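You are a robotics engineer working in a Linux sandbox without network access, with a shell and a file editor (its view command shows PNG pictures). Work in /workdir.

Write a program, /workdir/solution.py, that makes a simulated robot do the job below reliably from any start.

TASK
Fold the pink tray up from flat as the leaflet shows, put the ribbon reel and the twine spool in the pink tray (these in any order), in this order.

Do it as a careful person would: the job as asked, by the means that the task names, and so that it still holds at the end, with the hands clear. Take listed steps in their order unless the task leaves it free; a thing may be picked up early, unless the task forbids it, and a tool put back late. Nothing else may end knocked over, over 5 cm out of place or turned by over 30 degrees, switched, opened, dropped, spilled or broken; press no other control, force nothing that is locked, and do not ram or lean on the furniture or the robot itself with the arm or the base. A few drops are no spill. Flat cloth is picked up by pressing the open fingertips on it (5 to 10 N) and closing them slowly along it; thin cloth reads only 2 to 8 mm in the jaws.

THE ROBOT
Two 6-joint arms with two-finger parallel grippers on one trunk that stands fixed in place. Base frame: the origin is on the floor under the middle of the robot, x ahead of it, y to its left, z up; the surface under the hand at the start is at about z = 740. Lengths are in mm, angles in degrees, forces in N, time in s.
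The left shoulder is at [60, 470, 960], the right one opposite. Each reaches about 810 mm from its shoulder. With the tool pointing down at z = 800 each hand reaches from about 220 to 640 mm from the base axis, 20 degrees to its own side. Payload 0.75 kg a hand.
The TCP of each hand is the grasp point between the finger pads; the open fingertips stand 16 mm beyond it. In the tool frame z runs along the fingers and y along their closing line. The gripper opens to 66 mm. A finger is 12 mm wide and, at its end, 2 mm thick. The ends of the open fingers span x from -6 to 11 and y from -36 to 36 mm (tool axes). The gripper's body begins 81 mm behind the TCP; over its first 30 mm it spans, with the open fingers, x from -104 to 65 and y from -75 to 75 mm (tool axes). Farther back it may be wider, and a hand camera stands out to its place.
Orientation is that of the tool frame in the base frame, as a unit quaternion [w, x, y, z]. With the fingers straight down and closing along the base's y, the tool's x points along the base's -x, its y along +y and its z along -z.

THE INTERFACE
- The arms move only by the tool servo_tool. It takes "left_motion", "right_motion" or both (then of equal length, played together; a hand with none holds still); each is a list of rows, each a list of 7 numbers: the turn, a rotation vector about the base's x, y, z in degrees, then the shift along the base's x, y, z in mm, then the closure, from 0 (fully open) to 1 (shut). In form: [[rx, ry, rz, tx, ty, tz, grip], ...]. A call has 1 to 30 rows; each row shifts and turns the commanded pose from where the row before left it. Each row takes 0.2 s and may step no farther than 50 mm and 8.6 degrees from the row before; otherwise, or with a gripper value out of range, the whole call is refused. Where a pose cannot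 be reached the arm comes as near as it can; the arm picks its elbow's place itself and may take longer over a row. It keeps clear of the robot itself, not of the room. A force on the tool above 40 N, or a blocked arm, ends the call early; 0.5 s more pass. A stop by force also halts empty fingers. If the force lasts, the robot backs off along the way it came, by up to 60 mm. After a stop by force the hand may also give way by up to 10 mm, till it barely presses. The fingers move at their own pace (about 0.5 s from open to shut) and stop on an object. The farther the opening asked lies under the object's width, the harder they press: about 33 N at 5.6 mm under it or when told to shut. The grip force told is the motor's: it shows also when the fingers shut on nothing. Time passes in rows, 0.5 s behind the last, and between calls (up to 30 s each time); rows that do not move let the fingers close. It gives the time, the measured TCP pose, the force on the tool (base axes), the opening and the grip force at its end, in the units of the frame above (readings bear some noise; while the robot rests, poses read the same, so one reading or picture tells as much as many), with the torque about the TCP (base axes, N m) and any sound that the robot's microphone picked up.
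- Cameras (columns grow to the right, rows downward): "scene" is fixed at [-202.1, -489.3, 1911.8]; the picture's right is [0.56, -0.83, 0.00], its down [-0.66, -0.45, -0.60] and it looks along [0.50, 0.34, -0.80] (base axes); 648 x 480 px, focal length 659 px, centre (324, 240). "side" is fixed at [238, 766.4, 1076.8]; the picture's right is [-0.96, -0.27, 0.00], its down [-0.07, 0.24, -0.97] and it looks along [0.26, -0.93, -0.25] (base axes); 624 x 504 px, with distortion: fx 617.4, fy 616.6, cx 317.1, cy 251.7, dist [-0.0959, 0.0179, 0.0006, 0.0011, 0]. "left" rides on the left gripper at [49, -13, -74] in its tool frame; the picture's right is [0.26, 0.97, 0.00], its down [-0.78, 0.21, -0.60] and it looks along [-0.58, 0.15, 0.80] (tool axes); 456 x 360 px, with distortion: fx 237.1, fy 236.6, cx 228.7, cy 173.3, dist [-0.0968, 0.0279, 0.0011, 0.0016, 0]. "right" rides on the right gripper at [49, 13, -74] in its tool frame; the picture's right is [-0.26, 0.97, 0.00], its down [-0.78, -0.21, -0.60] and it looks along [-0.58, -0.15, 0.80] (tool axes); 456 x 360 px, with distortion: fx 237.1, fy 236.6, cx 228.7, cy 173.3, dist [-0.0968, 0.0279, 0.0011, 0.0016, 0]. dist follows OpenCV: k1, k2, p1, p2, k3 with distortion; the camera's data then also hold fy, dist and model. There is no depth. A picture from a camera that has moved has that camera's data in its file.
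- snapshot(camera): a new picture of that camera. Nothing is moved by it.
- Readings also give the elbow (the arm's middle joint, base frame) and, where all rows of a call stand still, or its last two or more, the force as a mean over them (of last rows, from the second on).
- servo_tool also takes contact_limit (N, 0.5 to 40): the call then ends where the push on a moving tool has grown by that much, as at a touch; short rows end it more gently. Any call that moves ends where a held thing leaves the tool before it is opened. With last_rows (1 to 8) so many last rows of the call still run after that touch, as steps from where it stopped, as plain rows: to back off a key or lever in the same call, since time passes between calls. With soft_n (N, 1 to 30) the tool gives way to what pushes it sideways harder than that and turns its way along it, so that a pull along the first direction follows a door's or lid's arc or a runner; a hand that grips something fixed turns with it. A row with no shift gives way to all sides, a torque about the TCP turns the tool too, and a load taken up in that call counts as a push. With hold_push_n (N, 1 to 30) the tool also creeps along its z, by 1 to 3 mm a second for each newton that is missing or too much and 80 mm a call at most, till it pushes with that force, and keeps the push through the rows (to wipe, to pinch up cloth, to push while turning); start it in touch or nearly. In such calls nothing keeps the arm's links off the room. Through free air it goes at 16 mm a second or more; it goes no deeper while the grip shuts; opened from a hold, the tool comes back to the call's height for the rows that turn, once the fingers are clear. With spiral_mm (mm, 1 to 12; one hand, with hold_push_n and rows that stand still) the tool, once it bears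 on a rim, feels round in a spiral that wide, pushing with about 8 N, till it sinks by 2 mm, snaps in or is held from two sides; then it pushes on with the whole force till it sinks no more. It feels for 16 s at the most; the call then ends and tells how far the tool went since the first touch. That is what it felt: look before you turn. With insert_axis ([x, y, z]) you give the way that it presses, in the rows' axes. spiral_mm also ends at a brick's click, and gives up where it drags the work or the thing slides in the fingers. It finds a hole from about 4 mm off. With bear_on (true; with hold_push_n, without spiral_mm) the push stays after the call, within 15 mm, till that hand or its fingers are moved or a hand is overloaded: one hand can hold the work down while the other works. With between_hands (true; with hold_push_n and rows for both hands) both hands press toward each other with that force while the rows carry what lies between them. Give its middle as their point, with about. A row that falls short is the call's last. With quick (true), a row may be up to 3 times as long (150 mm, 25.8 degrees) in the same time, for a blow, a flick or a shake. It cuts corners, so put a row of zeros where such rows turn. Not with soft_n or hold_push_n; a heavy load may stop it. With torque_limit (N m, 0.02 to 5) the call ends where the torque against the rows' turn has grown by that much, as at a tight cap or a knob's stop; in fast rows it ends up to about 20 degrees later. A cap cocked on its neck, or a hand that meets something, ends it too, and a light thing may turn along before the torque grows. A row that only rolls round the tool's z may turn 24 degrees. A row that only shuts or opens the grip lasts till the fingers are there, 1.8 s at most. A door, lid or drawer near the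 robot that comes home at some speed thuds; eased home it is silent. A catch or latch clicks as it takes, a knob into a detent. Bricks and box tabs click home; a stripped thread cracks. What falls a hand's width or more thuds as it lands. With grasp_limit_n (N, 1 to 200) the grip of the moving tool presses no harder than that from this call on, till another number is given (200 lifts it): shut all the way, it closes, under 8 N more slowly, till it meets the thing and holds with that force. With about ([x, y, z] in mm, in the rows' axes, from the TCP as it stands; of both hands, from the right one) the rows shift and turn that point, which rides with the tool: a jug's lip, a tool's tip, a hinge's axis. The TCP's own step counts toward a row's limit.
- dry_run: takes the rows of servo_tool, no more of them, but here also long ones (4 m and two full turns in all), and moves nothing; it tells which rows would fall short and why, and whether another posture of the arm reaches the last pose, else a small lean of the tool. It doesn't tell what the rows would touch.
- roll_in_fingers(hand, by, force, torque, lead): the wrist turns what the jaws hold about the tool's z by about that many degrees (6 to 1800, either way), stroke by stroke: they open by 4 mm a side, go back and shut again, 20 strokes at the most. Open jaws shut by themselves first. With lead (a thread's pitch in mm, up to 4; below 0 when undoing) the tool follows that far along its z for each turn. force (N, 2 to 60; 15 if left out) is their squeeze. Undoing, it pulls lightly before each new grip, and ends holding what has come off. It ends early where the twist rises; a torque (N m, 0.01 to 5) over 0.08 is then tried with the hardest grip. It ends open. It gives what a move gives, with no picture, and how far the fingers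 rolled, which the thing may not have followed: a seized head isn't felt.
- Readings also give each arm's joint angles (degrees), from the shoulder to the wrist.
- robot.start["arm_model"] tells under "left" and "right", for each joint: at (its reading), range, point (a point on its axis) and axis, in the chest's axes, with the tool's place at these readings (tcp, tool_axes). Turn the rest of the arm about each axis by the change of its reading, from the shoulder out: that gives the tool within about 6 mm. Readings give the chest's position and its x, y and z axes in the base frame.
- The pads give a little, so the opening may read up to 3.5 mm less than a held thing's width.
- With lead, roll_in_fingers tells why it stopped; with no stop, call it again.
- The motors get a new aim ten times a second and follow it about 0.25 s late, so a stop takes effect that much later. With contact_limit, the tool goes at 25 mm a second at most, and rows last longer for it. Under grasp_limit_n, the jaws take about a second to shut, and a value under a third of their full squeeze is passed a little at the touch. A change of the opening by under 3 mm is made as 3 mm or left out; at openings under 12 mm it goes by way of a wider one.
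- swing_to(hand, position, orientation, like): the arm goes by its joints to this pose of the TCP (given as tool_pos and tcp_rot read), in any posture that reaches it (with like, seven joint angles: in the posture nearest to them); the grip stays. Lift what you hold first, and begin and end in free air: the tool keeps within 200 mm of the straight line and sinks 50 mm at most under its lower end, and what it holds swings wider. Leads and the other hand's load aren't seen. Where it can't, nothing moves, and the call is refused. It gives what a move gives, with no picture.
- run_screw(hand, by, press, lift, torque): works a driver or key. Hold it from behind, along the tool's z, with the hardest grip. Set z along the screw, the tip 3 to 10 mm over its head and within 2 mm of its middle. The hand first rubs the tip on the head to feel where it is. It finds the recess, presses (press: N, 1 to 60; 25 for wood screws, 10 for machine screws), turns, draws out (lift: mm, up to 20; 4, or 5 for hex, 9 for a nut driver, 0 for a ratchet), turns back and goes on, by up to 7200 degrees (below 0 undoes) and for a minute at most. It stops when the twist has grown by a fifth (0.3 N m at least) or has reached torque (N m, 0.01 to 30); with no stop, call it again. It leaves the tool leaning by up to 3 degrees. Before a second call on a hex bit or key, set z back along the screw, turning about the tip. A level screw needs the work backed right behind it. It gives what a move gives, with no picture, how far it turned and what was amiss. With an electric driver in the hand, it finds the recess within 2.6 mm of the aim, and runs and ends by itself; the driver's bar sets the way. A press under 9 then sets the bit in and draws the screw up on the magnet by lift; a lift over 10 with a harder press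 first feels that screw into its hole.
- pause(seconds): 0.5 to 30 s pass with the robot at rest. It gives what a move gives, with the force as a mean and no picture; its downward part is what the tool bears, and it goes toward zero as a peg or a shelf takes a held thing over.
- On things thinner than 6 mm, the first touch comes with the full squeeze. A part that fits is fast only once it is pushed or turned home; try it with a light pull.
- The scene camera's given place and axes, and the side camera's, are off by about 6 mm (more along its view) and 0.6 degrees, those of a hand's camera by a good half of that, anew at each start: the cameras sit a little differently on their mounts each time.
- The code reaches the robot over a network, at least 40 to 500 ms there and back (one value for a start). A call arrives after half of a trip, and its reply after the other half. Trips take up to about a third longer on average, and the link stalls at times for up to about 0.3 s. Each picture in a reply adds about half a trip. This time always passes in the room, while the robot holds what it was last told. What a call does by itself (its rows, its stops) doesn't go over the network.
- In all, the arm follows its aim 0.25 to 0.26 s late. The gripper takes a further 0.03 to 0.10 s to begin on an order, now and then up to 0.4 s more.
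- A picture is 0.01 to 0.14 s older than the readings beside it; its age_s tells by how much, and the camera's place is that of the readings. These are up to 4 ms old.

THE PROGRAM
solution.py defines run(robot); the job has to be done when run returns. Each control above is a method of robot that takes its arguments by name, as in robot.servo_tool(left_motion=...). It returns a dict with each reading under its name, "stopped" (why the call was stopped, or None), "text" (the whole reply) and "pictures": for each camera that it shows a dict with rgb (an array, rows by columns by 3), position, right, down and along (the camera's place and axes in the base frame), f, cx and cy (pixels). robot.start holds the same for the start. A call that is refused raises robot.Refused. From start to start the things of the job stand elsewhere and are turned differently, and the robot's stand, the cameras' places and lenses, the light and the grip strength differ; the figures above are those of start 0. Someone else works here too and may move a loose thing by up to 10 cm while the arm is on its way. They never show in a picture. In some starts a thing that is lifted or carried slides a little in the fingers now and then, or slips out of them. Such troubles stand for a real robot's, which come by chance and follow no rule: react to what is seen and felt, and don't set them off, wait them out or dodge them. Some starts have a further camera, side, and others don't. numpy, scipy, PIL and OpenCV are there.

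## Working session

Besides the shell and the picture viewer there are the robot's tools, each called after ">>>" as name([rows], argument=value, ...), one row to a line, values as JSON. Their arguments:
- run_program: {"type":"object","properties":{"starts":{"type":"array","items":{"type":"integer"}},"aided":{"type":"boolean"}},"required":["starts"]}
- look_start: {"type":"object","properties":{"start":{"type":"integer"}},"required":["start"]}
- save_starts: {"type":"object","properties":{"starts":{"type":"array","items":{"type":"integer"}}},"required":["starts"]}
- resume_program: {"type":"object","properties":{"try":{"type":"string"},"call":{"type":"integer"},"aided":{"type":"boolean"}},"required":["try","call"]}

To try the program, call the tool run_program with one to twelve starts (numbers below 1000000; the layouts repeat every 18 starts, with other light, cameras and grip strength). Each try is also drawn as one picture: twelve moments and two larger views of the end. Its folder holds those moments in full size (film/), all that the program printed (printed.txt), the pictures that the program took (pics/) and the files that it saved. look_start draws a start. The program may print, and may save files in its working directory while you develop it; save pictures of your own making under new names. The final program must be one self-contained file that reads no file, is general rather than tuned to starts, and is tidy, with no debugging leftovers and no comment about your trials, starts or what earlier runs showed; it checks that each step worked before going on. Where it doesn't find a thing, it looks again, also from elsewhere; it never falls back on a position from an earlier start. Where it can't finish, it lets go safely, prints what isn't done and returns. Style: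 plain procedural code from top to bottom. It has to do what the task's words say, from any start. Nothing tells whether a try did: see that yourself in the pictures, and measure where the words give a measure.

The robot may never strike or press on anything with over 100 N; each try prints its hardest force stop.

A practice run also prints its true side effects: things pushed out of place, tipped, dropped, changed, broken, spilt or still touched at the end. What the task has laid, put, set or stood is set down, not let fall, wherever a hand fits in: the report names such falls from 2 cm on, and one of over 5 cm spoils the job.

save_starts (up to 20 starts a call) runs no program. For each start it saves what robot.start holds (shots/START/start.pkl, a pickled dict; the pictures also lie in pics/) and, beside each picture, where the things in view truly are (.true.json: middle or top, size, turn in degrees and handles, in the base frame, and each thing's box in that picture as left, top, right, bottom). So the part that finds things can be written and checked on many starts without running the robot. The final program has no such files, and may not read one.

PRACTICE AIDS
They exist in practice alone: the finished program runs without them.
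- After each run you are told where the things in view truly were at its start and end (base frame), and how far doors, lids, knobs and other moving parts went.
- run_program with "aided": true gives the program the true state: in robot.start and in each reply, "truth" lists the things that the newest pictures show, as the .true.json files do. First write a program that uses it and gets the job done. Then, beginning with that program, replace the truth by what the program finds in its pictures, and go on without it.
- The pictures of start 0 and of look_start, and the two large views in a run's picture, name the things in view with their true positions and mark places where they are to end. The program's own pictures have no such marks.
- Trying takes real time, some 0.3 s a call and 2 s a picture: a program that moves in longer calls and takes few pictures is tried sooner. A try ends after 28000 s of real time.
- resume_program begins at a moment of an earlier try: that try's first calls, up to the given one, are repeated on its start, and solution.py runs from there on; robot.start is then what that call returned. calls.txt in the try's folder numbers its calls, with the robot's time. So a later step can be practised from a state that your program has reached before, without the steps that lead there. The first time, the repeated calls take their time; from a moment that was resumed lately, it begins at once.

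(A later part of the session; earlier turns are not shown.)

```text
truly, at the end (base frame, mm): pink tray middle [344.0, -9.0, 741.0], turned -89.0 degrees; ribbon reel middle [344.0, 35.0, 753.0], turned -128.0 degrees; pink tray inside top [348.0, -9.0, 743.0], turned -89.0 degrees; twine spool middle [345.0, -52.0, 758.0], turned 75.0 degrees; pink tray right wall top middle [346.0, -114.0, 800.0], turned to 90.2 degrees (shut 90.0, open 0.0); foam sticker f middle [540.0, -473.0, 754.0], turned -90.0 degrees; pink tray left wall top middle [343.0, 96.0, 799.0], turned to 91.0 degrees (shut 90.0, open 0.0); pink tray right outer wall middle [346.0, -118.0, 771.0], turned to 89.5 degrees (shut 90.0, open 0.0); pink tray right back ear middle [382.0, -114.0, 769.0], turned to 89.6 degrees (shut 90.0, open 0.0); pink tray right inner wall middle [346.0, -111.0, 771.0], turned to 89.1 degrees (shut 90.0, open 0.0); pink tray right front ear middle [309.0, -115.0, 770.0], turned to 89.6 degrees (shut 90.0, open 0.0); pink tray left outer wall middle [343.0, 99.0, 771.0], turned to 89.5 degrees (shut 90.0, open 0.0); pink tray left back ear middle [379.0, 96.0, 769.0], turned to 89.6 degrees (shut 90.0, open 0.0); pink tray left inner wall middle [343.0, 92.0, 771.0], turned to 88.3 degrees (shut 90.0, open 0.0); red foam heart middle [537.0, -539.0, 754.0], turned -90.0 degrees; pink tray left front ear middle [306.0, 95.0, 770.0], turned to 89.6 degrees (shut 90.0, open 0.0)
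truly, parts that move: pink tray right inner wall turns from 90 (shut) to 0 (open) degrees: 0 at the start, 0 to 111 on the way, 89.1 at the end; pink tray right wall top turns from 90 (shut) to 0 (open) degrees: 0 at the start, -0.1 to 99.8 on the way, 90.2 at the end; pink tray right outer wall turns from 90 (shut) to 0 (open) degrees: 0 at the start, 0 to 90.5 on the way, 89.5 at the end; pink tray right back ear turns from 90 (shut) to 0 (open) degrees: 0 at the start, -49.3 to 150.6 on the way, 89.6 at the end; pink tray right front ear turns from 90 (shut) to 0 (open) degrees: 0 at the start, -53.7 to 150 on the way, 89.6 at the end; pink tray left outer wall turns from 90 (shut) to 0 (open) degrees: 0 at the start, 0 to 90.5 on the way, 89.5 at the end; pink tray left front ear turns from 90 (shut) to 0 (open) degrees: 0 at the start, -53.7 to 152.5 on the way, 89.6 at the end; pink tray front wall turns from 90 (shut) to 0 (open) degrees: 0 at the start, 0 to 153.3 on the way, 89.4 at the end
ck, click
 latch_end t808 x=344 y=-9 yaw=1 iR=99 tR=80 oR=90 efR=90 enR=90 oL=90 enL=90 wn=89 wf=91 tL=91 iL=88 efL=90 |r [-11 70 82] e[1 1 -1] F[0 -0 -4] g38
 look v58 t818 q1.07 x=351/344 y=-8/-9 yaw=0/1 oR=89/90 tR=90/80 iR=90/99 | efR=90 enR=90 oL=90 enL=90 wn=89 wf=91 tL=91 iL=88 efL=90
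 press_end t832 x=344 y=-9 yaw=1 iR=89 tR=90 oR=90 efR=90 enR=90 oL=90 enL=90 wn=89 wf=91 tL=91 iL=88 efL=90 |r [-1 102 111] e[-1 -1 0] F[-0 -0 -4] g0
MARK fold_the_right_end t834.5 real1080
 look v59 t839 q1.06 x=351/344 y=-9/-9 yaw=0/1 | iR=89 tR=90 oR=90 efR=90 enR=90 oL=90 enL=90 wn=89 wf=91 tL=91 iL=88 efL=90
 spot v60 t843 ribbo None ([463.0, 372.0, 750.0], 0)
 spot v61 t846 ribbo None ([463.0, 372.0, 750.0], 0)
 spot v62 t849 ribbo [473. 370.] ([463.0, 372.0, 750.0], 0)
 spot v63 t854 ribbo [471. 370.] ([463.0, 372.0, 750.0], 0)
 spot v64 t856 ribbo [471. 371.] ([463.0, 372.0, 750.0], 0)
 took t861 x=344 y=-9 yaw=1 iR=89 tR=90 oR=90 efR=90 enR=90 oL=90 enL=90 wn=89 wf=91 tL=91 iL=88 efL=90 |l [121 379 2] e[-1 -0 -1] F[3 -2 0] g51
 look v65 t863 q1.06 x=351/344 y=-8/-9 yaw=0/1 | iR=89 tR=90 oR=90 efR=90 enR=90 oL=90 enL=90 wn=89 wf=91 tL=91 iL=88 efL=90
 spot v66 t883 ribbo [351.  35.] ([344.0, 35.0, 753.0], 0)
MARK put_the_ribbon_reel_in_the_tray t886.1 real1121
 look v67 t888 q1.05 x=350/344 y=-8/-9 yaw=0/1 | iR=89 tR=90 oR=90 efR=90 enR=90 oL=90 enL=90 wn=89 wf=91 tL=91 iL=88 efL=90
 spot v68 t892 twine None ([458.0, -329.0, 755.0], 0)
 spot v69 t896 twine None ([458.0, -329.0, 755.0], 0)
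 spot v70 t898 twine [ 459. -329.] ([458.0, -329.0, 755.0], 0)
 spot v71 t903 twine [ 459. -330.] ([458.0, -329.0, 755.0], 0)
 spot v72 t905 twine [ 459. -330.] ([458.0, -329.0, 755.0], 0)
 took t910 x=344 y=-9 yaw=1 iR=89 tR=90 oR=90 efR=90 enR=90 oL=90 enL=90 wn=89 wf=91 tL=91 iL=88 efL=90 |r [109 322 3] e[0 0 0] F[-1 1 0] g39
 look v73 t912 q1.04 x=350/344 y=-8/-9 yaw=0/1 | iR=89 tR=90 oR=90 efR=90 enR=90 oL=90 enL=90 wn=89 wf=91 tL=91 iL=88 efL=90
 spot v74 t931 twine [352. -51.] ([345.0, -52.0, 758.0], 0)
MARK put_the_twine_spool_in_the_tray t934.0 real1159
 look v75 t936 q1.01 x=350/344 y=-8/-9 yaw=0/1 | iR=89 tR=90 oR=90 efR=90 enR=90 oL=90 enL=90 wn=89 wf=91 tL=91 iL=88 efL=90
 spot v76 t940 ribbo [351.  36.] ([344.0, 35.0, 753.0], 0)
MARK see_the_ribbon_reel_still_in_the_tray t942.7 real1166
The tray is folded, and the ribbon reel and the twine spool stand in it.
END t943 x=344 y=-9 yaw=1 iR=89 tR=90 oR=90 efR=90 enR=90 oL=90 enL=90 wn=89 wf=91 tL=91 iL=88 efL=90
.

start 10: the program ran to its end; ended at 1026 s after 456 calls; force stops 0; side effects: none; picture: runs/062_start10/film.png
truly, at the start (base frame, mm): pink tray middle [371.0, -73.0, 741.0], turned -95.0 degrees; ribbon reel middle [426.0, 382.0, 750.0], turned -58.0 degrees; pink tray inside top [375.0, -73.0, 743.0], turned -95.0 degrees; twine spool middle [479.0, -343.0, 755.0], turned 97.0 degrees; pink tray left inner wall middle [388.0, 128.0, 741.0], turned to 0.0 degrees (shut 90.0, open 0.0); pink tray left wall top middle [385.0, 96.0, 741.0], turned to 0.0 degrees (shut 90.0, open 0.0); pink tray left front ear middle [288.0, 69.0, 741.0], turned to 0.0 degrees (shut 90.0, open 0.0); pink tray left outer wall middle [382.0, 64.0, 741.0], turned to 0.0 degrees (shut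 90.0, open 0.0); pink tray left back ear middle [476.0, 53.0, 741.0], turned to 0.0 degrees (shut 90.0, open 0.0); pink tray front wall middle [276.0, -65.0, 741.0], turned to 0.0 degrees (shut 90.0, open 0.0); pink tray right wall top middle [357.0, -242.0, 741.0], turned to 0.0 degrees (shut 90.0, open 0.0); pink tray right outer wall middle [360.0, -210.0, 741.0], turned to 0.0 degrees (shut 90.0, open 0.0); pink tray right inner wall middle [354.0, -274.0, 741.0], turned to 0.0 degrees (shut 90.0, open 0.0); pink tray right front ear middle [266.0, -199.0, 741.0], turned to 0.0 degrees (shut 90.0, open 0.0); pink tray right back ear middle [454.0, -215.0, 741.0], turned to 0.0 degrees (shut 90.0, open 0.0); pink tray back wall middle [466.0, -81.0, 741.0], turned to 0.0 degrees (shut 90.0, open 0.0)
truly, at the end (base frame, mm): pink tray middle [351.0, -10.0, 741.0], turned -90.0 degrees; ribbon reel middle [352.0, 31.0, 753.0], turned -58.0 degrees; pink tray inside top [355.0, -10.0, 743.0], turned -90.0 degrees; twine spool middle [351.0, -52.0, 758.0], turned 98.0 degrees; pink tray right wall top middle [351.0, -116.0, 800.0], turned to 90.4 degrees (shut 90.0, open 0.0); foam sticker f middle [540.0, -473.0, 754.0], turned -90.0 degrees; pink tray left wall top middle [350.0, 95.0, 799.0], turned to 90.6 degrees (shut 90.0, open 0.0); pink tray right outer wall middle [351.0, -119.0, 771.0], turned to 89.5 degrees (shut 90.0, open 0.0); pink tray right back ear middle [387.0, -116.0, 769.0], turned to 89.6 degrees (shut 90.0, open 0.0); pink tray right inner wall middle [351.0, -112.0, 771.0], turned to 88.9 degrees (shut 90.0, open 0.0); pink tray right front ear middle [314.0, -116.0, 770.0], turned to 89.6 degrees (shut 90.0, open 0.0); pink tray left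 outer wall middle [350.0, 98.0, 771.0], turned to 89.5 degrees (shut 90.0, open 0.0); pink tray left back ear middle [387.0, 95.0, 769.0], turned to 89.6 degrees (shut 90.0, open 0.0); pink tray left inner wall middle [350.0, 91.0, 771.0], turned to 88.7 degrees (shut 90.0, open 0.0); pink tray left front ear middle [313.0, 95.0, 770.0], turned to 89.6 degrees (shut 90.0, open 0.0); red foam heart middle [537.0, -539.0, 754.0], turned -90.0 degrees
truly, parts that move: pink tray left inner wall turns from 90 (shut) to 0 (open) degrees: 0 at the start, 0 to 111.5 on the way, 88.7 at the end; pink tray left wall top turns from 90 (shut) to 0 (open) degrees: 0 at the start, -0.3 to 99.9 on the way, 90.6 at the end; pink tray left front ear turns from 90 (shut) to 0 (open) degrees: 0 at the start, -56.6 to 150.4 on the way, 89.6 at the end; pink tray left outer wall turns from 90 (shut) to 0 (open) degrees: 0 at the start, 0 to 90.5 on the way, 89.5 at the end; pink tray left back ear turns from 90 (shut) to 0 (open) degrees: 0 at the start, -48.9 to 153.2 on the way, 89.6 at the end; pink tray front wall turns from 90 (shut) to 0 (open) degrees: 0 at the start, 0 to 154.2 on the way, 89.4 at the end; pink tray right wall top turns from 90 (shut) to 0 (open) degrees: 0 at the start, -0.2 to 99.7 on the way, 90.4 at the end; pink tray right outer wall turns from 90 (shut) to 0 (open) degrees: 0 at the start, 0 to 90.5 on the way, 89.5 at the end

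  heard click, click
 latch_end t879 x=350 y=-10 iL=89 tL=91 enL=90 oL=90 efL=90 wn=89 tR=80 oR=90 iR=99 enR=90 efR=90 wf=91 |r [-10 69 82] e[2 0 -0] F[0 -1 -4] g38
 look v59 t890 q1.06 x=353/350 y=-10/-11 yaw=0/0 oR=89/90 tR=90/80 iR=90/99 | iL=89 tL=91 enL=90 oL=90 efL=90 wn=89 enR=90 efR=90 wf=91
 press_end t904 x=351 y=-10 iL=89 tL=91 enL=90 oL=90 efL=90 wn=89 tR=90 oR=90 iR=89 enR=90 efR=90 wf=91 |r [-1 101 110] e[-1 -2 -1] F[0 -1 -4] g0
MARK fold_the_right_end t907.5 real1133
 look v60 t912 q1.06 x=353/351 y=-8/-10 yaw=0/0 | iL=89 tL=91 enL=90 oL=90 efL=90 wn=89 tR=90 oR=90 iR=89 enR=90 efR=90 wf=91
 spot v61 t916 ribbo None ([426.0, 382.0, 750.0], 0)
 spot v62 t920 ribbo None ([426.0, 382.0, 750.0], 0)
 spot v63 t924 ribbo [427. 384.] ([426.0, 382.0, 750.0], 0)
 spot v64 t929 ribbo [426. 385.] ([426.0, 382.0, 750.0], 0)
 spot v65 t931 ribbo [426. 384.] ([426.0, 382.0, 750.0], 0)
 took t937 x=351 y=-10 iL=89 tL=91 enL=90 oL=90 efL=90 wn=89 tR=90 oR=90 iR=89 enR=90 efR=90 wf=91 |l [76 392 2] e[-0 0 -1] F[2 -1 0] g51
 look v66 t940 q1.06 x=352/351 y=-9/-10 yaw=0/0 | iL=89 tL=91 enL=90 oL=90 efL=90 wn=89 tR=90 oR=90 iR=89 enR=90 efR=90 wf=91
 spot v67 t961 ribbo [354.  33.] ([352.0, 31.0, 753.0], 0)
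MARK put_the_ribbon_reel_in_the_tray t964.0 real1177
 look v68 t966 q1.04 x=353/351 y=-10/-10 yaw=0/0 | iL=89 tL=91 enL=90 oL=90 efL=90 wn=89 tR=90 oR=90 iR=89 enR=90 efR=90 wf=91
 spot v69 t970 twine None ([479.0, -343.0, 755.0], 0)
 spot v70 t974 twine None ([479.0, -343.0, 755.0], 0)
 spot v71 t977 twine [ 482. -342.] ([479.0, -343.0, 755.0], 0)
 spot v72 t983 twine [ 483. -340.] ([479.0, -343.0, 755.0], 0)
 spot v73 t985 twine [ 483. -341.] ([479.0, -343.0, 755.0], 0)
 took t990 x=351 y=-10 iL=89 tL=91 enL=90 oL=90 efL=90 wn=89 tR=90 oR=90 iR=89 enR=90 efR=90 wf=91 |r [130 332 2] e[0 1 -1] F[3 1 -1] g39
 look v74 t992 q1.04 x=354/351 y=-8/-10 yaw=1/0 | iL=89 tL=91 enL=90 oL=90 efL=90 wn=89 tR=90 oR=90 iR=89 enR=90 efR=90 wf=91
 spot v75 t1013 twine [353. -51.] ([351.0, -52.0, 758.0], 0)
MARK put_the_twine_spool_in_the_tray t1016.5 real1218
 look v76 t1018 q1.01 x=354/351 y=-9/-10 yaw=1/0 | iL=89 tL=91 enL=90 oL=90 efL=90 wn=89 tR=90 oR=90 iR=89 enR=90 efR=90 wf=91
 spot v77 t1023 ribbo [354.  33.] ([352.0, 31.0, 753.0], 0)
MARK see_the_ribbon_reel_still_in_the_tray t1025.9 real1225
The tray is folded, and the ribbon reel and the twine spool stand in it.
END t1026 x=351 y=-10 iL=89 tL=91 enL=90 oL=90 efL=90 wn=89 tR=90 oR=90 iR=89 enR=90 efR=90 wf=91
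.

start 11: the program ran to its end; ended at 1122 s after 477 calls; force stops 0; side effects: none; picture: runs/062_start11/film.png
truly, at the start (base frame, mm): pink tray middle [477.0, -116.0, 741.0], turned -103.0 degrees; ribbon reel middle [484.0, 250.0, 750.0], turned -75.0 degrees; pink tray inside top [481.0, -117.0, 743.0], turned -103.0 degrees; twine spool middle [469.0, -401.0, 755.0], turned 109.0 degrees; pink tray right inner wall middle [432.0, -313.0, 741.0], turned to 0.0 degrees (shut 90.0, open 0.0); pink tray right wall top middle [439.0, -282.0, 741.0], turned to 0.0 degrees (shut 90.0, open 0.0); pink tray right outer wall middle [447.0, -251.0, 741.0], turned to 0.0 degrees (shut 90.0, open 0.0); pink tray right front ear middle [355.0, -227.0, 741.0], turned to 0.0 degrees (shut 90.0, open 0.0); pink tray right back ear middle [539.0, -269.0, 741.0], turned to 0.0 degrees (shut 90.0, open 0.0); pink tray front wall middle [384.0, -95.0, 741.0], turned to 0.0 degrees (shut 90.0, open 0.0); pink tray left front ear middle [415.0, 36.0, 741.0], turned to 0.0 degrees (shut 90.0, open 0.0); pink tray back wall middle [570.0, -138.0, 741.0], turned to 0.0 degrees (shut 90.0, open 0.0); foam sticker f middle [590.0, -573.0, 754.0], turned -90.0 degrees; pink tray left outer wall middle [507.0, 18.0, 741.0], turned to 0.0 degrees (shut 90.0, open 0.0); pink tray left wall top middle [514.0, 49.0, 741.0], turned to 0.0 degrees (shut 90.0, open 0.0); pink tray left inner wall middle [521.0, 80.0, 741.0], turned to 0.0 degrees (shut 90.0, open 0.0)
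truly, at the end (base frame, mm): pink tray middle [352.0, -8.0, 741.0], turned -89.0 degrees; ribbon reel middle [354.0, 33.0, 753.0], turned -75.0 degrees; pink tray inside top [356.0, -8.0, 743.0], turned -89.0 degrees; twine spool middle [354.0, -49.0, 758.0], turned 109.0 degrees; pink tray right wall top middle [354.0, -113.0, 799.0], turned to 90.8 degrees (shut 90.0, open 0.0); pink tray left wall top middle [351.0, 97.0, 800.0], turned to 89.8 degrees (shut 90.0, open 0.0); pink tray right outer wall middle [354.0, -116.0, 771.0], turned to 89.5 degrees (shut 90.0, open 0.0); pink tray right back ear middle [390.0, -113.0, 769.0], turned to 89.6 degrees (shut 90.0, open 0.0); pink tray right inner wall middle [354.0, -109.0, 771.0], turned to 88.5 degrees (shut 90.0, open 0.0); pink tray right front ear middle [317.0, -113.0, 769.0], turned to 89.6 degrees (shut 90.0, open 0.0); pink tray left outer wall middle [351.0, 101.0, 771.0], turned to 89.5 degrees (shut 90.0, open 0.0); pink tray left back ear middle [388.0, 98.0, 769.0], turned to 89.6 degrees (shut 90.0, open 0.0); pink tray left inner wall middle [351.0, 93.0, 771.0], turned to 89.5 degrees (shut 90.0, open 0.0); pink tray left front ear middle [314.0, 97.0, 769.0], turned to 89.6 degrees (shut 90.0, open 0.0); foam sticker f middle [590.0, -573.0, 754.0], turned -90.0 degrees; pink tray back wall middle [419.0, -7.0, 771.0], turned to 90.1 degrees (shut 90.0, open 0.0)
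truly, parts that move: pink tray right inner wall turns from 90 (shut) to 0 (open) degrees: 0 at the start, 0 to 111.5 on the way, 88.5 at the end; pink tray right wall top turns from 90 (shut) to 0 (open) degrees: 0 at the start, -0.3 to 99.8 on the way, 90.8 at the end; pink tray right outer wall turns from 90 (shut) to 0 (open) degrees: 0 at the start, 0 to 90.5 on the way, 89.5 at the end; pink tray right front ear turns from 90 (shut) to 0 (open) degrees: 0 at the start, -56.2 to 148.8 on the way, 89.6 at the end; pink tray right back ear turns from 90 (shut) to 0 (open) degrees: 0 at the start, -42.9 to 149.8 on the way, 89.6 at the end; pink tray front wall turns from 90 (shut) to 0 (open) degrees: 0 at the start, 0 to 154 on the way, 90 at the end; pink tray left front ear turns from 90 (shut) to 0 (open) degrees: 0 at the start, -56.2 to 149.2 on the way, 89.6 at the end; pink tray back wall turns from 90 (shut) to 0 (open) degrees: 0 at the start, 0 to 150.4 on the way, 90.1 at the end
0 wf=90 oL=90 tL=90 iL=90 efL=90 |r [-12 70 80] e[-0 1 -3] F[0 0 -5] g38
 look v61 t975 q1.06 x=353/352 y=-10/-8 yaw=-0/1 oR=90/90 tR=90/80 iR=90/99 | enR=90 efR=90 wn=90 enL=90 wf=90 oL=90 tL=90 iL=90 efL=90
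 press_end t990 x=352 y=-8 yaw=1 iR=88 tR=91 oR=90 enR=90 efR=90 wn=90 enL=90 wf=90 oL=90 tL=90 iL=90 efL=90 |r [0 101 111] e[0 -2 0] F[0 0 -4] g0
MARK fold_the_right_end t993.5 real1220
 look v62 t998 q1.06 x=353/352 y=-10/-8 yaw=0/1 | iR=88 tR=91 oR=90 enR=90 efR=90 wn=90 enL=90 wf=90 oL=90 tL=90 iL=90 efL=90
 spot v63 t1002 ribbo [485. 245.] ([484.0, 250.0, 750.0], 0)
 spot v64 t1007 ribbo None ([484.0, 250.0, 750.0], 0)
 spot v65 t1010 ribbo None ([484.0, 250.0, 750.0], 0)
 spot v66 t1014 ribbo [490. 246.] ([484.0, 250.0, 750.0], 0)
 spot v67 t1020 ribbo [486. 249.] ([484.0, 250.0, 750.0], 0)
 spot v68 t1023 ribbo [486. 249.] ([484.0, 250.0, 750.0], 0)
 took t1028 x=352 y=-8 yaw=1 iR=88 tR=91 oR=90 enR=90 efR=90 wn=90 enL=90 wf=90 oL=90 tL=90 iL=90 efL=90 |l [134 258 1] e[-1 -0 -2] F[-0 -0 -0] g51
 look v69 t1031 q1.06 x=352/352 y=-9/-8 yaw=0/1 | iR=88 tR=91 oR=90 enR=90 efR=90 wn=90 enL=90 wf=90 oL=90 tL=90 iL=90 efL=90
 spot v70 t1053 ribbo [354.  33.] ([354.0, 33.0, 753.0], 0)
MARK put_the_ribbon_reel_in_the_tray t1056.1 real1265
 look v71 t1058 q1.04 x=352/352 y=-8/-8 yaw=-0/1 | iR=88 tR=91 oR=90 enR=90 efR=90 wn=90 enL=90 wf=90 oL=90 tL=90 iL=90 efL=90
 spot v72 t1062 twine None ([469.0, -401.0, 755.0], 0)
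 spot v73 t1067 twine None ([469.0, -401.0, 755.0], 0)
 spot v74 t1070 twine [ 465. -404.] ([469.0, -401.0, 755.0], 0)
 spot v75 t1076 twine [ 466. -404.] ([469.0, -401.0, 755.0], 0)
 spot v76 t1078 twine [ 466. -403.] ([469.0, -401.0, 755.0], 0)
 took t1084 x=352 y=-8 yaw=1 iR=88 tR=91 oR=90 enR=90 efR=90 wn=90 enL=90 wf=90 oL=90 tL=90 iL=90 efL=90 |r [115 395 3] e[1 -1 0] F[1 1 1] g39
 look v77 t1086 q1.04 x=353/352 y=-8/-8 yaw=0/1 | iR=88 tR=91 oR=90 enR=90 efR=90 wn=90 enL=90 wf=90 oL=90 tL=90 iL=90 efL=90
 spot v78 t1108 twine [353. -50.] ([354.0, -49.0, 758.0], 0)
MARK put_the_twine_spool_in_the_tray t1111.6 real1308
 look v79 t1113 q1.00 x=353/352 y=-9/-8 yaw=1/1 | iR=88 tR=91 oR=90 enR=90 efR=90 wn=90 enL=90 wf=90 oL=90 tL=90 iL=90 efL=90
 spot v80 t1118 ribbo [353.  32.] ([354.0, 33.0, 753.0], 0)
MARK see_the_ribbon_reel_still_in_the_tray t1121.4 real1315
The tray is folded, and the ribbon reel and the twine spool stand in it.
END t1121 x=352 y=-8 yaw=1 iR=88 tR=91 oR=90 enR=90 efR=90 wn=90 enL=90 wf=90 oL=90 tL=90 iL=90 efL=90
.

start 12: the program ran to its end; ended at 961 s after 464 calls; force stops 1, the hardest at 40 N; side effects: none; picture: runs/062_start12/film.png
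truly, at the start (base frame, mm): pink tray middle [377.0, -37.0, 741.0], turned -88.0 degrees; ribbon reel middle [474.0, 338.0, 750.0], turned -85.0 degrees; pink tray inside top [381.0, -37.0, 743.0], turned -88.0 degrees; twine spool middle [550.0, -386.0, 755.0], turned 77.0 degrees; pink tray right inner wall middle [384.0, -239.0, 741.0], turned to 0.0 degrees (shut 90.0, open 0.0); pink tray right wall top middle [383.0, -207.0, 741.0], turned to 0.0 degrees (shut 90.0, open 0.0); pink tray right outer wall middle [382.0, -174.0, 741.0], turned to 0.0 degrees (shut 90.0, open 0.0); pink tray right back ear middle [476.0, -168.0, 741.0], turned to 0.0 degrees (shut 90.0, open 0.0); pink tray right front ear middle [287.0, -175.0, 741.0], turned to 0.0 degrees (shut 90.0, open 0.0); pink tray back wall middle [473.0, -34.0, 741.0], turned to 0.0 degrees (shut 90.0, open 0.0); pink tray left front ear middle [278.0, 94.0, 741.0], turned to 0.0 degrees (shut 90.0, open 0.0); pink tray front wall middle [281.0, -40.0, 741.0], turned to 0.0 degrees (shut 90.0, open 0.0); pink tray left outer wall middle [372.0, 100.0, 741.0], turned to 0.0 degrees (shut 90.0, open 0.0); pink tray left wall top middle [371.0, 133.0, 741.0], turned to 0.0 degrees (shut 90.0, open 0.0); pink tray left inner wall middle [370.0, 165.0, 741.0], turned to 0.0 degrees (shut 90.0, open 0.0); card tray leaflet middle [703.0, -66.0, 873.0], turned -104.0 degrees
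truly, at the end (base frame, mm): pink tray middle [341.0, -18.0, 741.0], turned -91.0 degrees; ribbon reel middle [342.0, 26.0, 753.0], turned -86.0 degrees; pink tray inside top [345.0, -18.0, 743.0], turned -91.0 degrees; twine spool middle [340.0, -59.0, 758.0], turned 76.0 degrees; pink tray right wall top middle [339.0, -123.0, 800.0], turned to 90.1 degrees (shut 90.0, open 0.0); pink tray right back ear middle [375.0, -124.0, 769.0], turned to 89.6 degrees (shut 90.0, open 0.0); pink tray right outer wall middle [339.0, -126.0, 771.0], turned to 89.5 degrees (shut 90.0, open 0.0); pink tray right inner wall middle [339.0, -119.0, 771.0], turned to 89.2 degrees (shut 90.0, open 0.0); pink tray left wall top middle [344.0, 88.0, 799.0], turned to 90.6 degrees (shut 90.0, open 0.0); pink tray right front ear middle [302.0, -122.0, 770.0], turned to 89.6 degrees (shut 90.0, open 0.0); pink tray left outer wall middle [344.0, 91.0, 771.0], turned to 89.5 degrees (shut 90.0, open 0.0); pink tray left back ear middle [380.0, 87.0, 769.0], turned to 89.6 degrees (shut 90.0, open 0.0); pink tray left inner wall middle [344.0, 84.0, 771.0], turned to 88.7 degrees (shut 90.0, open 0.0); pink tray left front ear middle [307.0, 88.0, 770.0], turned to 89.6 degrees (shut 90.0, open 0.0); foam sticker f middle [590.0, -523.0, 754.0], turned -90.0 degrees; pink tray back wall middle [408.0, -19.0, 771.0], turned to 90.6 degrees (shut 90.0, open 0.0)
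truly, parts that move: pink tray right inner wall turns from 90 (shut) to 0 (open) degrees: 0 at the start, 0 to 101.5 on the way, 89.2 at the end; pink tray right wall top turns from 90 (shut) to 0 (open) degrees: 0 at the start, -0.3 to 99.8 on the way, 90.1 at the end; pink tray right outer wall turns from 90 (shut) to 0 (open) degrees: 0 at the start, 0 to 90.5 on the way, 89.5 at the end; pink tray right back ear turns from 90 (shut) to 0 (open) degrees: 0 at the start, -53.9 to 149.3 on the way, 89.6 at the end; pink tray right front ear turns from 90 (shut) to 0 (open) degrees: 0 at the start, -47.4 to 147 on the way, 89.6 at the end; pink tray back wall turns from 90 (shut) to 0 (open) degrees: 0 at the start, 0 to 153.4 on the way, 90.6 at the end; pink tray left front ear turns from 90 (shut) to 0 (open) degrees: 0 at the start, -47.4 to 150.8 on the way, 89.6 at the end; pink tray front wall turns from 90 (shut) to 0 (open) degrees: 0 at the start, 0 to 151.5 on the way, 89.4 at the end
-16 yaw=-1 iR=98 tR=81 oR=90 efR=90 enR=90 wf=91 enL=90 wn=89 oL=90 tL=91 iL=89 efL=90 |r [-11 70 82] e[1 1 -1] F[0 1 -4] g38
 look v62 t839 q1.06 x=352/341 y=-19/-17 yaw=-1/-1 oR=90/90 tR=90/81 iR=90/98 | efR=90 enR=90 wf=91 enL=90 wn=89 oL=90 tL=91 iL=89 efL=90
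 press_end t852 x=341 y=-17 yaw=-1 iR=89 tR=90 oR=90 efR=90 enR=90 wf=91 enL=90 wn=89 oL=90 tL=91 iL=89 efL=90 |r [-0 102 110] e[-0 -1 -1] F[-0 -0 -4] g0
MARK fold_the_right_end t855.2 real1089
 look v63 t859 q1.05 x=354/341 y=-16/-17 yaw=-1/-1 | iR=89 tR=90 oR=90 efR=90 enR=90 wf=91 enL=90 wn=89 oL=90 tL=91 iL=89 efL=90
 spot v64 t863 ribbo None ([474.0, 338.0, 750.0], 0)
 spot v65 t866 ribbo None ([474.0, 338.0, 750.0], 0)
 spot v66 t870 ribbo [482. 339.] ([474.0, 338.0, 750.0], 0)
 spot v67 t874 ribbo [482. 340.] ([474.0, 338.0, 750.0], 0)
 spot v68 t876 ribbo [482. 341.] ([474.0, 338.0, 750.0], 0)
 took t880 x=341 y=-17 yaw=-1 iR=89 tR=90 oR=90 efR=90 enR=90 wf=91 enL=90 wn=89 oL=90 tL=91 iL=89 efL=90 |l [121 359 4] e[-1 -1 1] F[-4 1 0] g51
 look v69 t883 q1.06 x=352/341 y=-17/-17 yaw=-1/-1 | iR=89 tR=90 oR=90 efR=90 enR=90 wf=91 enL=90 wn=89 oL=90 tL=91 iL=89 efL=90
 spot v70 t902 ribbo [354.  27.] ([342.0, 26.0, 753.0], 0)
MARK put_the_ribbon_reel_in_the_tray t905.3 real1130
 look v71 t907 q1.04 x=354/341 y=-17/-18 yaw=-1/-1 | iR=89 tR=90 oR=90 efR=90 enR=90 wf=91 enL=90 wn=89 oL=90 tL=91 iL=89 efL=90
 spot v72 t911 twine None ([550.0, -386.0, 755.0], 0)
 spot v73 t914 twine None ([550.0, -386.0, 755.0], 0)
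 spot v74 t917 twine [ 563. -384.] ([550.0, -386.0, 755.0], 0)
 spot v75 t922 twine [ 562. -385.] ([550.0, -386.0, 755.0], 0)
 spot v76 t923 twine [ 562. -385.] ([550.0, -386.0, 755.0], 0)
 took t928 x=341 y=-18 yaw=-1 iR=89 tR=90 oR=90 efR=90 enR=90 wf=91 enL=90 wn=89 oL=90 tL=91 iL=89 efL=90 |r [218 365 2] e[1 2 -1] F[4 0 -0] g39
 look v77 t930 q1.04 x=353/341 y=-16/-18 yaw=-1/-1 | iR=89 tR=90 oR=90 efR=90 enR=90 wf=91 enL=90 wn=89 oL=90 tL=91 iL=89 efL=90
 spot v78 t950 twine [352. -59.] ([340.0, -59.0, 758.0], 0)
MARK put_the_twine_spool_in_the_tray t952.4 real1168
 look v79 t954 q1.00 x=353/341 y=-16/-18 yaw=-1/-1 | iR=89 tR=90 oR=90 efR=90 enR=90 wf=91 enL=90 wn=89 oL=90 tL=91 iL=89 efL=90
 spot v80 t958 ribbo [355.  27.] ([342.0, 26.0, 753.0], 0)
MARK see_the_ribbon_reel_still_in_the_tray t960.7 real1174
The tray is folded, and the ribbon reel and the twine spool stand in it.
END t961 x=341 y=-18 yaw=-1 iR=89 tR=90 oR=90 efR=90 enR=90 wf=91 enL=90 wn=89 oL=90 tL=91 iL=89 efL=90
.

start 13: the program ran to its end; ended at 1055 s after 494 calls; force stops 0; side effects: none; picture: runs/062_start13/film.png
truly, at the start (base frame, mm): pink tray middle [335.0, 66.0, 741.0], turned -96.0 degrees; ribbon reel middle [416.0, 378.0, 750.0], turned -80.0 degrees; pink tray inside top [339.0, 66.0, 743.0], turned -96.0 degrees; twine spool middle [423.0, -276.0, 755.0], turned 93.0 degrees; pink tray right wall top middle [318.0, -103.0, 741.0], turned to 0.0 degrees (shut 90.0, open 0.0); pink tray right outer wall middle [321.0, -71.0, 741.0], turned to 0.0 degrees (shut 90.0, open 0.0); pink tray right inner wall middle [315.0, -135.0, 741.0], turned to 0.0 degrees (shut 90.0, open 0.0); pink tray right back ear middle [415.0, -77.0, 741.0], turned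 to 0.0 degrees (shut 90.0, open 0.0); pink tray right front ear middle [228.0, -59.0, 741.0], turned to 0.0 degrees (shut 90.0, open 0.0); pink tray back wall middle [430.0, 57.0, 741.0], turned to 0.0 degrees (shut 90.0, open 0.0); pink tray front wall middle [240.0, 75.0, 741.0], turned to 0.0 degrees (shut 90.0, open 0.0); pink tray left inner wall middle [355.0, 267.0, 741.0], turned to 0.0 degrees (shut 90.0, open 0.0); pink tray left wall top middle [352.0, 235.0, 741.0], turned to 0.0 degrees (shut 90.0, open 0.0); pink tray left back ear middle [442.0, 191.0, 741.0], turned to 0.0 degrees (shut 90.0, open 0.0); pink tray left outer wall middle [348.0, 203.0, 741.0], turned to 0.0 degrees (shut 90.0, open 0.0); pink tray left front ear middle [254.0, 209.0, 741.0], turned to 0.0 degrees (shut 90.0, open 0.0)
truly, at the end (base frame, mm): pink tray middle [351.0, -24.0, 741.0], turned -88.0 degrees; ribbon reel middle [351.0, 19.0, 753.0], turned -80.0 degrees; pink tray inside top [355.0, -24.0, 743.0], turned -88.0 degrees; twine spool middle [355.0, -66.0, 758.0], turned 95.0 degrees; pink tray right wall top middle [354.0, -129.0, 799.0], turned to 90.6 degrees (shut 90.0, open 0.0); foam sticker f middle [540.0, -423.0, 754.0], turned -90.0 degrees; pink tray right outer wall middle [354.0, -133.0, 771.0], turned to 89.5 degrees (shut 90.0, open 0.0); pink tray right back ear middle [391.0, -128.0, 769.0], turned to 89.6 degrees (shut 90.0, open 0.0); pink tray right inner wall middle [354.0, -125.0, 771.0], turned to 88.7 degrees (shut 90.0, open 0.0); pink tray right front ear middle [317.0, -130.0, 769.0], turned to 89.6 degrees (shut 90.0, open 0.0); red foam heart middle [537.0, -489.0, 754.0], turned -90.0 degrees; pink tray left wall top middle [348.0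, 81.0, 799.0], turned to 90.9 degrees (shut 90.0, open 0.0); foam sticker p middle [618.0, -423.0, 754.0], turned -90.0 degrees; pink tray left back ear middle [385.0, 82.0, 769.0], turned to 89.6 degrees (shut 90.0, open 0.0); pink tray left outer wall middle [348.0, 84.0, 771.0], turned to 89.5 degrees (shut 90.0, open 0.0); pink tray left inner wall middle [348.0, 77.0, 771.0], turned to 88.4 degrees (shut 90.0, open 0.0)
truly, parts that move: pink tray right wall top turns from 90 (shut) to 0 (open) degrees: 0 at the start, 0 to 99.9 on the way, 90.6 at the end; pink tray right outer wall turns from 90 (shut) to 0 (open) degrees: 0 at the start, -0.1 to 90.5 on the way, 89.5 at the end; pink tray right inner wall turns from 90 (shut) to 0 (open) degrees: 0 at the start, 0 to 111.9 on the way, 88.7 at the end; pink tray right back ear turns from 90 (shut) to 0 (open) degrees: 0 at the start, -40.5 to 149.8 on the way, 89.6 at the end; pink tray right front ear turns from 90 (shut) to 0 (open) degrees: 0 at the start, -57.6 to 147.2 on the way, 89.6 at the end; pink tray back wall turns from 90 (shut) to 0 (open) degrees: 0 at the start, 0 to 149.8 on the way, 89.9 at the end; pink tray front wall turns from 90 (shut) to 0 (open) degrees: 0 at the start, 0 to 154.5 on the way, 89.6 at the end; pink tray left inner wall turns from 90 (shut) to 0 (open) degrees: 0 at the start, 0 to 110.9 on the way, 88.4 at the end
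nL=90
  heard click, click
 latch_end t919 x=351 y=-22 yaw=2 tR=80 oR=90 iR=99 efR=90 enR=90 wf=90 wn=90 iL=88 tL=91 efL=90 oL=90 enL=90 |r [-10 69 82] e[1 0 -1] F[1 0 -5] g38
 look v63 t930 q1.07 x=348/351 y=-26/-23 yaw=1/2 oR=89/90 tR=90/80 iR=90/99 | efR=90 enR=90 wf=90 wn=90 iL=88 tL=91 efL=90 oL=90 enL=90
 press_end t944 x=351 y=-23 yaw=2 tR=91 oR=90 iR=89 efR=90 enR=90 wf=90 wn=90 iL=88 tL=91 efL=90 oL=90 enL=90 |r [-0 103 110] e[-0 -0 -1] F[-0 0 -4] g0
MARK fold_the_right_end t946.5 real1208
 look v64 t951 q1.07 x=349/351 y=-26/-23 yaw=1/2 | tR=91 oR=90 iR=89 efR=90 enR=90 wf=90 wn=90 iL=88 tL=91 efL=90 oL=90 enL=90
 spot v65 t955 ribbo None ([416.0, 378.0, 750.0], 0)
 spot v66 t958 ribbo None ([416.0, 378.0, 750.0], 0)
 spot v67 t962 ribbo [418. 375.] ([416.0, 378.0, 750.0], 0)
 spot v68 t967 ribbo [419. 375.] ([416.0, 378.0, 750.0], 0)
 spot v69 t968 ribbo [418. 375.] ([416.0, 378.0, 750.0], 0)
 took t973 x=351 y=-23 yaw=2 tR=91 oR=90 iR=89 efR=90 enR=90 wf=90 wn=90 iL=88 tL=91 efL=90 oL=90 enL=90 |l [74 400 2] e[-1 0 -1] F[-1 1 -0] g51
 look v70 t976 q1.07 x=348/351 y=-26/-23 yaw=1/2 | tR=91 oR=90 iR=89 efR=90 enR=90 wf=90 wn=90 iL=88 tL=91 efL=90 oL=90 enL=90
 spot v71 t997 ribbo [348.  17.] ([351.0, 19.0, 753.0], 0)
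MARK put_the_ribbon_reel_in_the_tray t999.9 real1250
 look v72 t1002 q1.04 x=348/351 y=-27/-24 yaw=1/2 | tR=91 oR=90 iR=89 efR=90 enR=90 wf=90 wn=90 iL=88 tL=91 efL=90 oL=90 enL=90
 spot v73 t1006 twine [ 414. -273.] ([423.0, -276.0, 755.0], 0)
 spot v74 t1010 twine [ 416. -281.] ([423.0, -276.0, 755.0], 0)
 spot v75 t1015 twine [ 417. -280.] ([423.0, -276.0, 755.0], 0)
 spot v76 t1017 twine [ 417. -279.] ([423.0, -276.0, 755.0], 0)
 took t1022 x=351 y=-24 yaw=2 tR=91 oR=90 iR=89 efR=90 enR=90 wf=90 wn=90 iL=88 tL=91 efL=90 oL=90 enL=90 |r [66 255 2] e[1 1 -1] F[1 0 -1] g39
 look v77 t1023 q1.03 x=350/351 y=-27/-24 yaw=1/2 | tR=91 oR=90 iR=89 efR=90 enR=90 wf=90 wn=90 iL=88 tL=91 efL=90 oL=90 enL=90
 spot v78 t1042 twine [352. -68.] ([355.0, -66.0, 758.0], 0)
MARK put_the_twine_spool_in_the_tray t1045.5 real1284
 look v79 t1047 q0.99 x=349/351 y=-27/-24 yaw=1/2 | tR=91 oR=90 iR=89 efR=90 enR=90 wf=90 wn=90 iL=88 tL=91 efL=90 oL=90 enL=90
 spot v80 t1052 ribbo [349.  17.] ([351.0, 19.0, 753.0], 0)
MARK see_the_ribbon_reel_still_in_the_tray t1054.7 real1291
The tray is folded, and the ribbon reel and the twine spool stand in it.
END t1055 x=351 y=-24 yaw=2 tR=91 oR=90 iR=89 efR=90 enR=90 wf=90 wn=90 iL=88 tL=91 efL=90 oL=90 enL=90
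.

start 105: the program ran to its end; ended at 1069 s after 546 calls; force stops 0; side effects: none; picture: runs/062_start105/film.png
truly, at the start (base frame, mm): pink tray middle [458.0, 30.0, 741.0], turned 84.0 degrees; ribbon reel middle [488.0, 401.0, 750.0], turned -63.0 degrees; pink tray inside top [454.0, 30.0, 743.0], turned 84.0 degrees; twine spool middle [502.0, -284.0, 755.0], turned 68.0 degrees; pink tray right back ear middle [379.0, 174.0, 741.0], turned to 0.0 degrees (shut 90.0, open 0.0); pink tray left back ear middle [349.0, -93.0, 741.0], turned to 0.0 degrees (shut 90.0, open 0.0); pink tray back wall middle [363.0, 41.0, 741.0], turned to 0.0 degrees (shut 90.0, open 0.0); pink tray left wall top middle [438.0, -139.0, 741.0], turned to 0.0 degrees (shut 90.0, open 0.0); pink tray left inner wall middle [435.0, -171.0, 741.0], turned to 0.0 degrees (shut 90.0, open 0.0); pink tray left outer wall middle [442.0, -107.0, 741.0], turned to 0.0 degrees (shut 90.0, open 0.0); pink tray right outer wall middle [473.0, 166.0, 741.0], turned to 0.0 degrees (shut 90.0, open 0.0); pink tray right wall top middle [477.0, 199.0, 741.0], turned to 0.0 degrees (shut 90.0, open 0.0); pink tray right inner wall middle [480.0, 230.0, 741.0], turned to 0.0 degrees (shut 90.0, open 0.0); pink tray left front ear middle [536.0, -115.0, 741.0], turned to 0.0 degrees (shut 90.0, open 0.0); pink tray right front ear middle [567.0, 153.0, 741.0], turned to 0.0 degrees (shut 90.0, open 0.0); pink tray front wall middle [553.0, 19.0, 741.0], turned to 0.0 degrees (shut 90.0, open 0.0)
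truly, at the end (base frame, mm): pink tray middle [353.0, -19.0, 741.0], turned 88.0 degrees; ribbon reel middle [354.0, 23.0, 753.0], turned -65.0 degrees; pink tray inside top [349.0, -18.0, 743.0], turned 88.0 degrees; twine spool middle [351.0, -59.0, 758.0], turned 66.0 degrees; pink tray left wall top middle [349.0, -124.0, 800.0], turned to 89.7 degrees (shut 90.0, open 0.0); pink tray left front ear middle [386.0, -125.0, 769.0], turned to 89.6 degrees (shut 90.0, open 0.0); pink tray left outer wall middle [349.0, -127.0, 771.0], turned to 89.5 degrees (shut 90.0, open 0.0); pink tray right wall top middle [357.0, 87.0, 799.0], turned to 90.8 degrees (shut 90.0, open 0.0); pink tray left inner wall middle [350.0, -120.0, 771.0], turned to 89.6 degrees (shut 90.0, open 0.0); foam sticker f middle [590.0, -423.0, 754.0], turned -90.0 degrees; pink tray left back ear middle [313.0, -122.0, 769.0], turned to 89.6 degrees (shut 90.0, open 0.0); pink tray right outer wall middle [357.0, 90.0, 771.0], turned to 89.5 degrees (shut 90.0, open 0.0); pink tray right front ear middle [394.0, 85.0, 769.0], turned to 89.6 degrees (shut 90.0, open 0.0); pink tray right inner wall middle [357.0, 83.0, 771.0], turned to 88.5 degrees (shut 90.0, open 0.0); red foam heart middle [587.0, -489.0, 754.0], turned -90.0 degrees; pink tray right back ear middle [320.0, 88.0, 769.0], turned to 89.6 degrees (shut 90.0, open 0.0)
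truly, parts that move: pink tray right back ear turns from 90 (shut) to 0 (open) degrees: 0 at the start, -57.2 to 150.6 on the way, 89.6 at the end; pink tray left back ear turns from 90 (shut) to 0 (open) degrees: 0 at the start, -57.2 to 147.3 on the way, 89.6 at the end; pink tray back wall turns from 90 (shut) to 0 (open) degrees: 0 at the start, 0 to 154.3 on the way, 89.9 at the end; pink tray left wall top turns from 90 (shut) to 0 (open) degrees: 0 at the start, -0.1 to 99.7 on the way, 89.7 at the end; pink tray left inner wall turns from 90 (shut) to 0 (open) degrees: 0 at the start, 0 to 110.3 on the way, 89.6 at the end; pink tray left outer wall turns from 90 (shut) to 0 (open) degrees: 0 at the start, 0 to 90.5 on the way, 89.5 at the end; pink tray right outer wall turns from 90 (shut) to 0 (open) degrees: 0 at the start, -0.1 to 90.5 on the way, 89.5 at the end; pink tray right wall top turns from 90 (shut) to 0 (open) degrees: 0 at the start, -0.3 to 99.4 on the way, 90.8 at the end
90 wn=90 tR=80 iR=100 oR=90 oL=90 tL=91 iL=88 efR=90 efL=90 wf=91 |r [-11 69 82] e[1 -0 -0] F[-1 2 -5] g38
 look v66 t950 q1.06 x=352/353 y=-16/-18 yaw=-2/-2 oR=89/90 tR=90/80 iR=90/100 | enL=90 enR=90 wn=90 oL=90 tL=91 iL=88 efR=90 efL=90 wf=91
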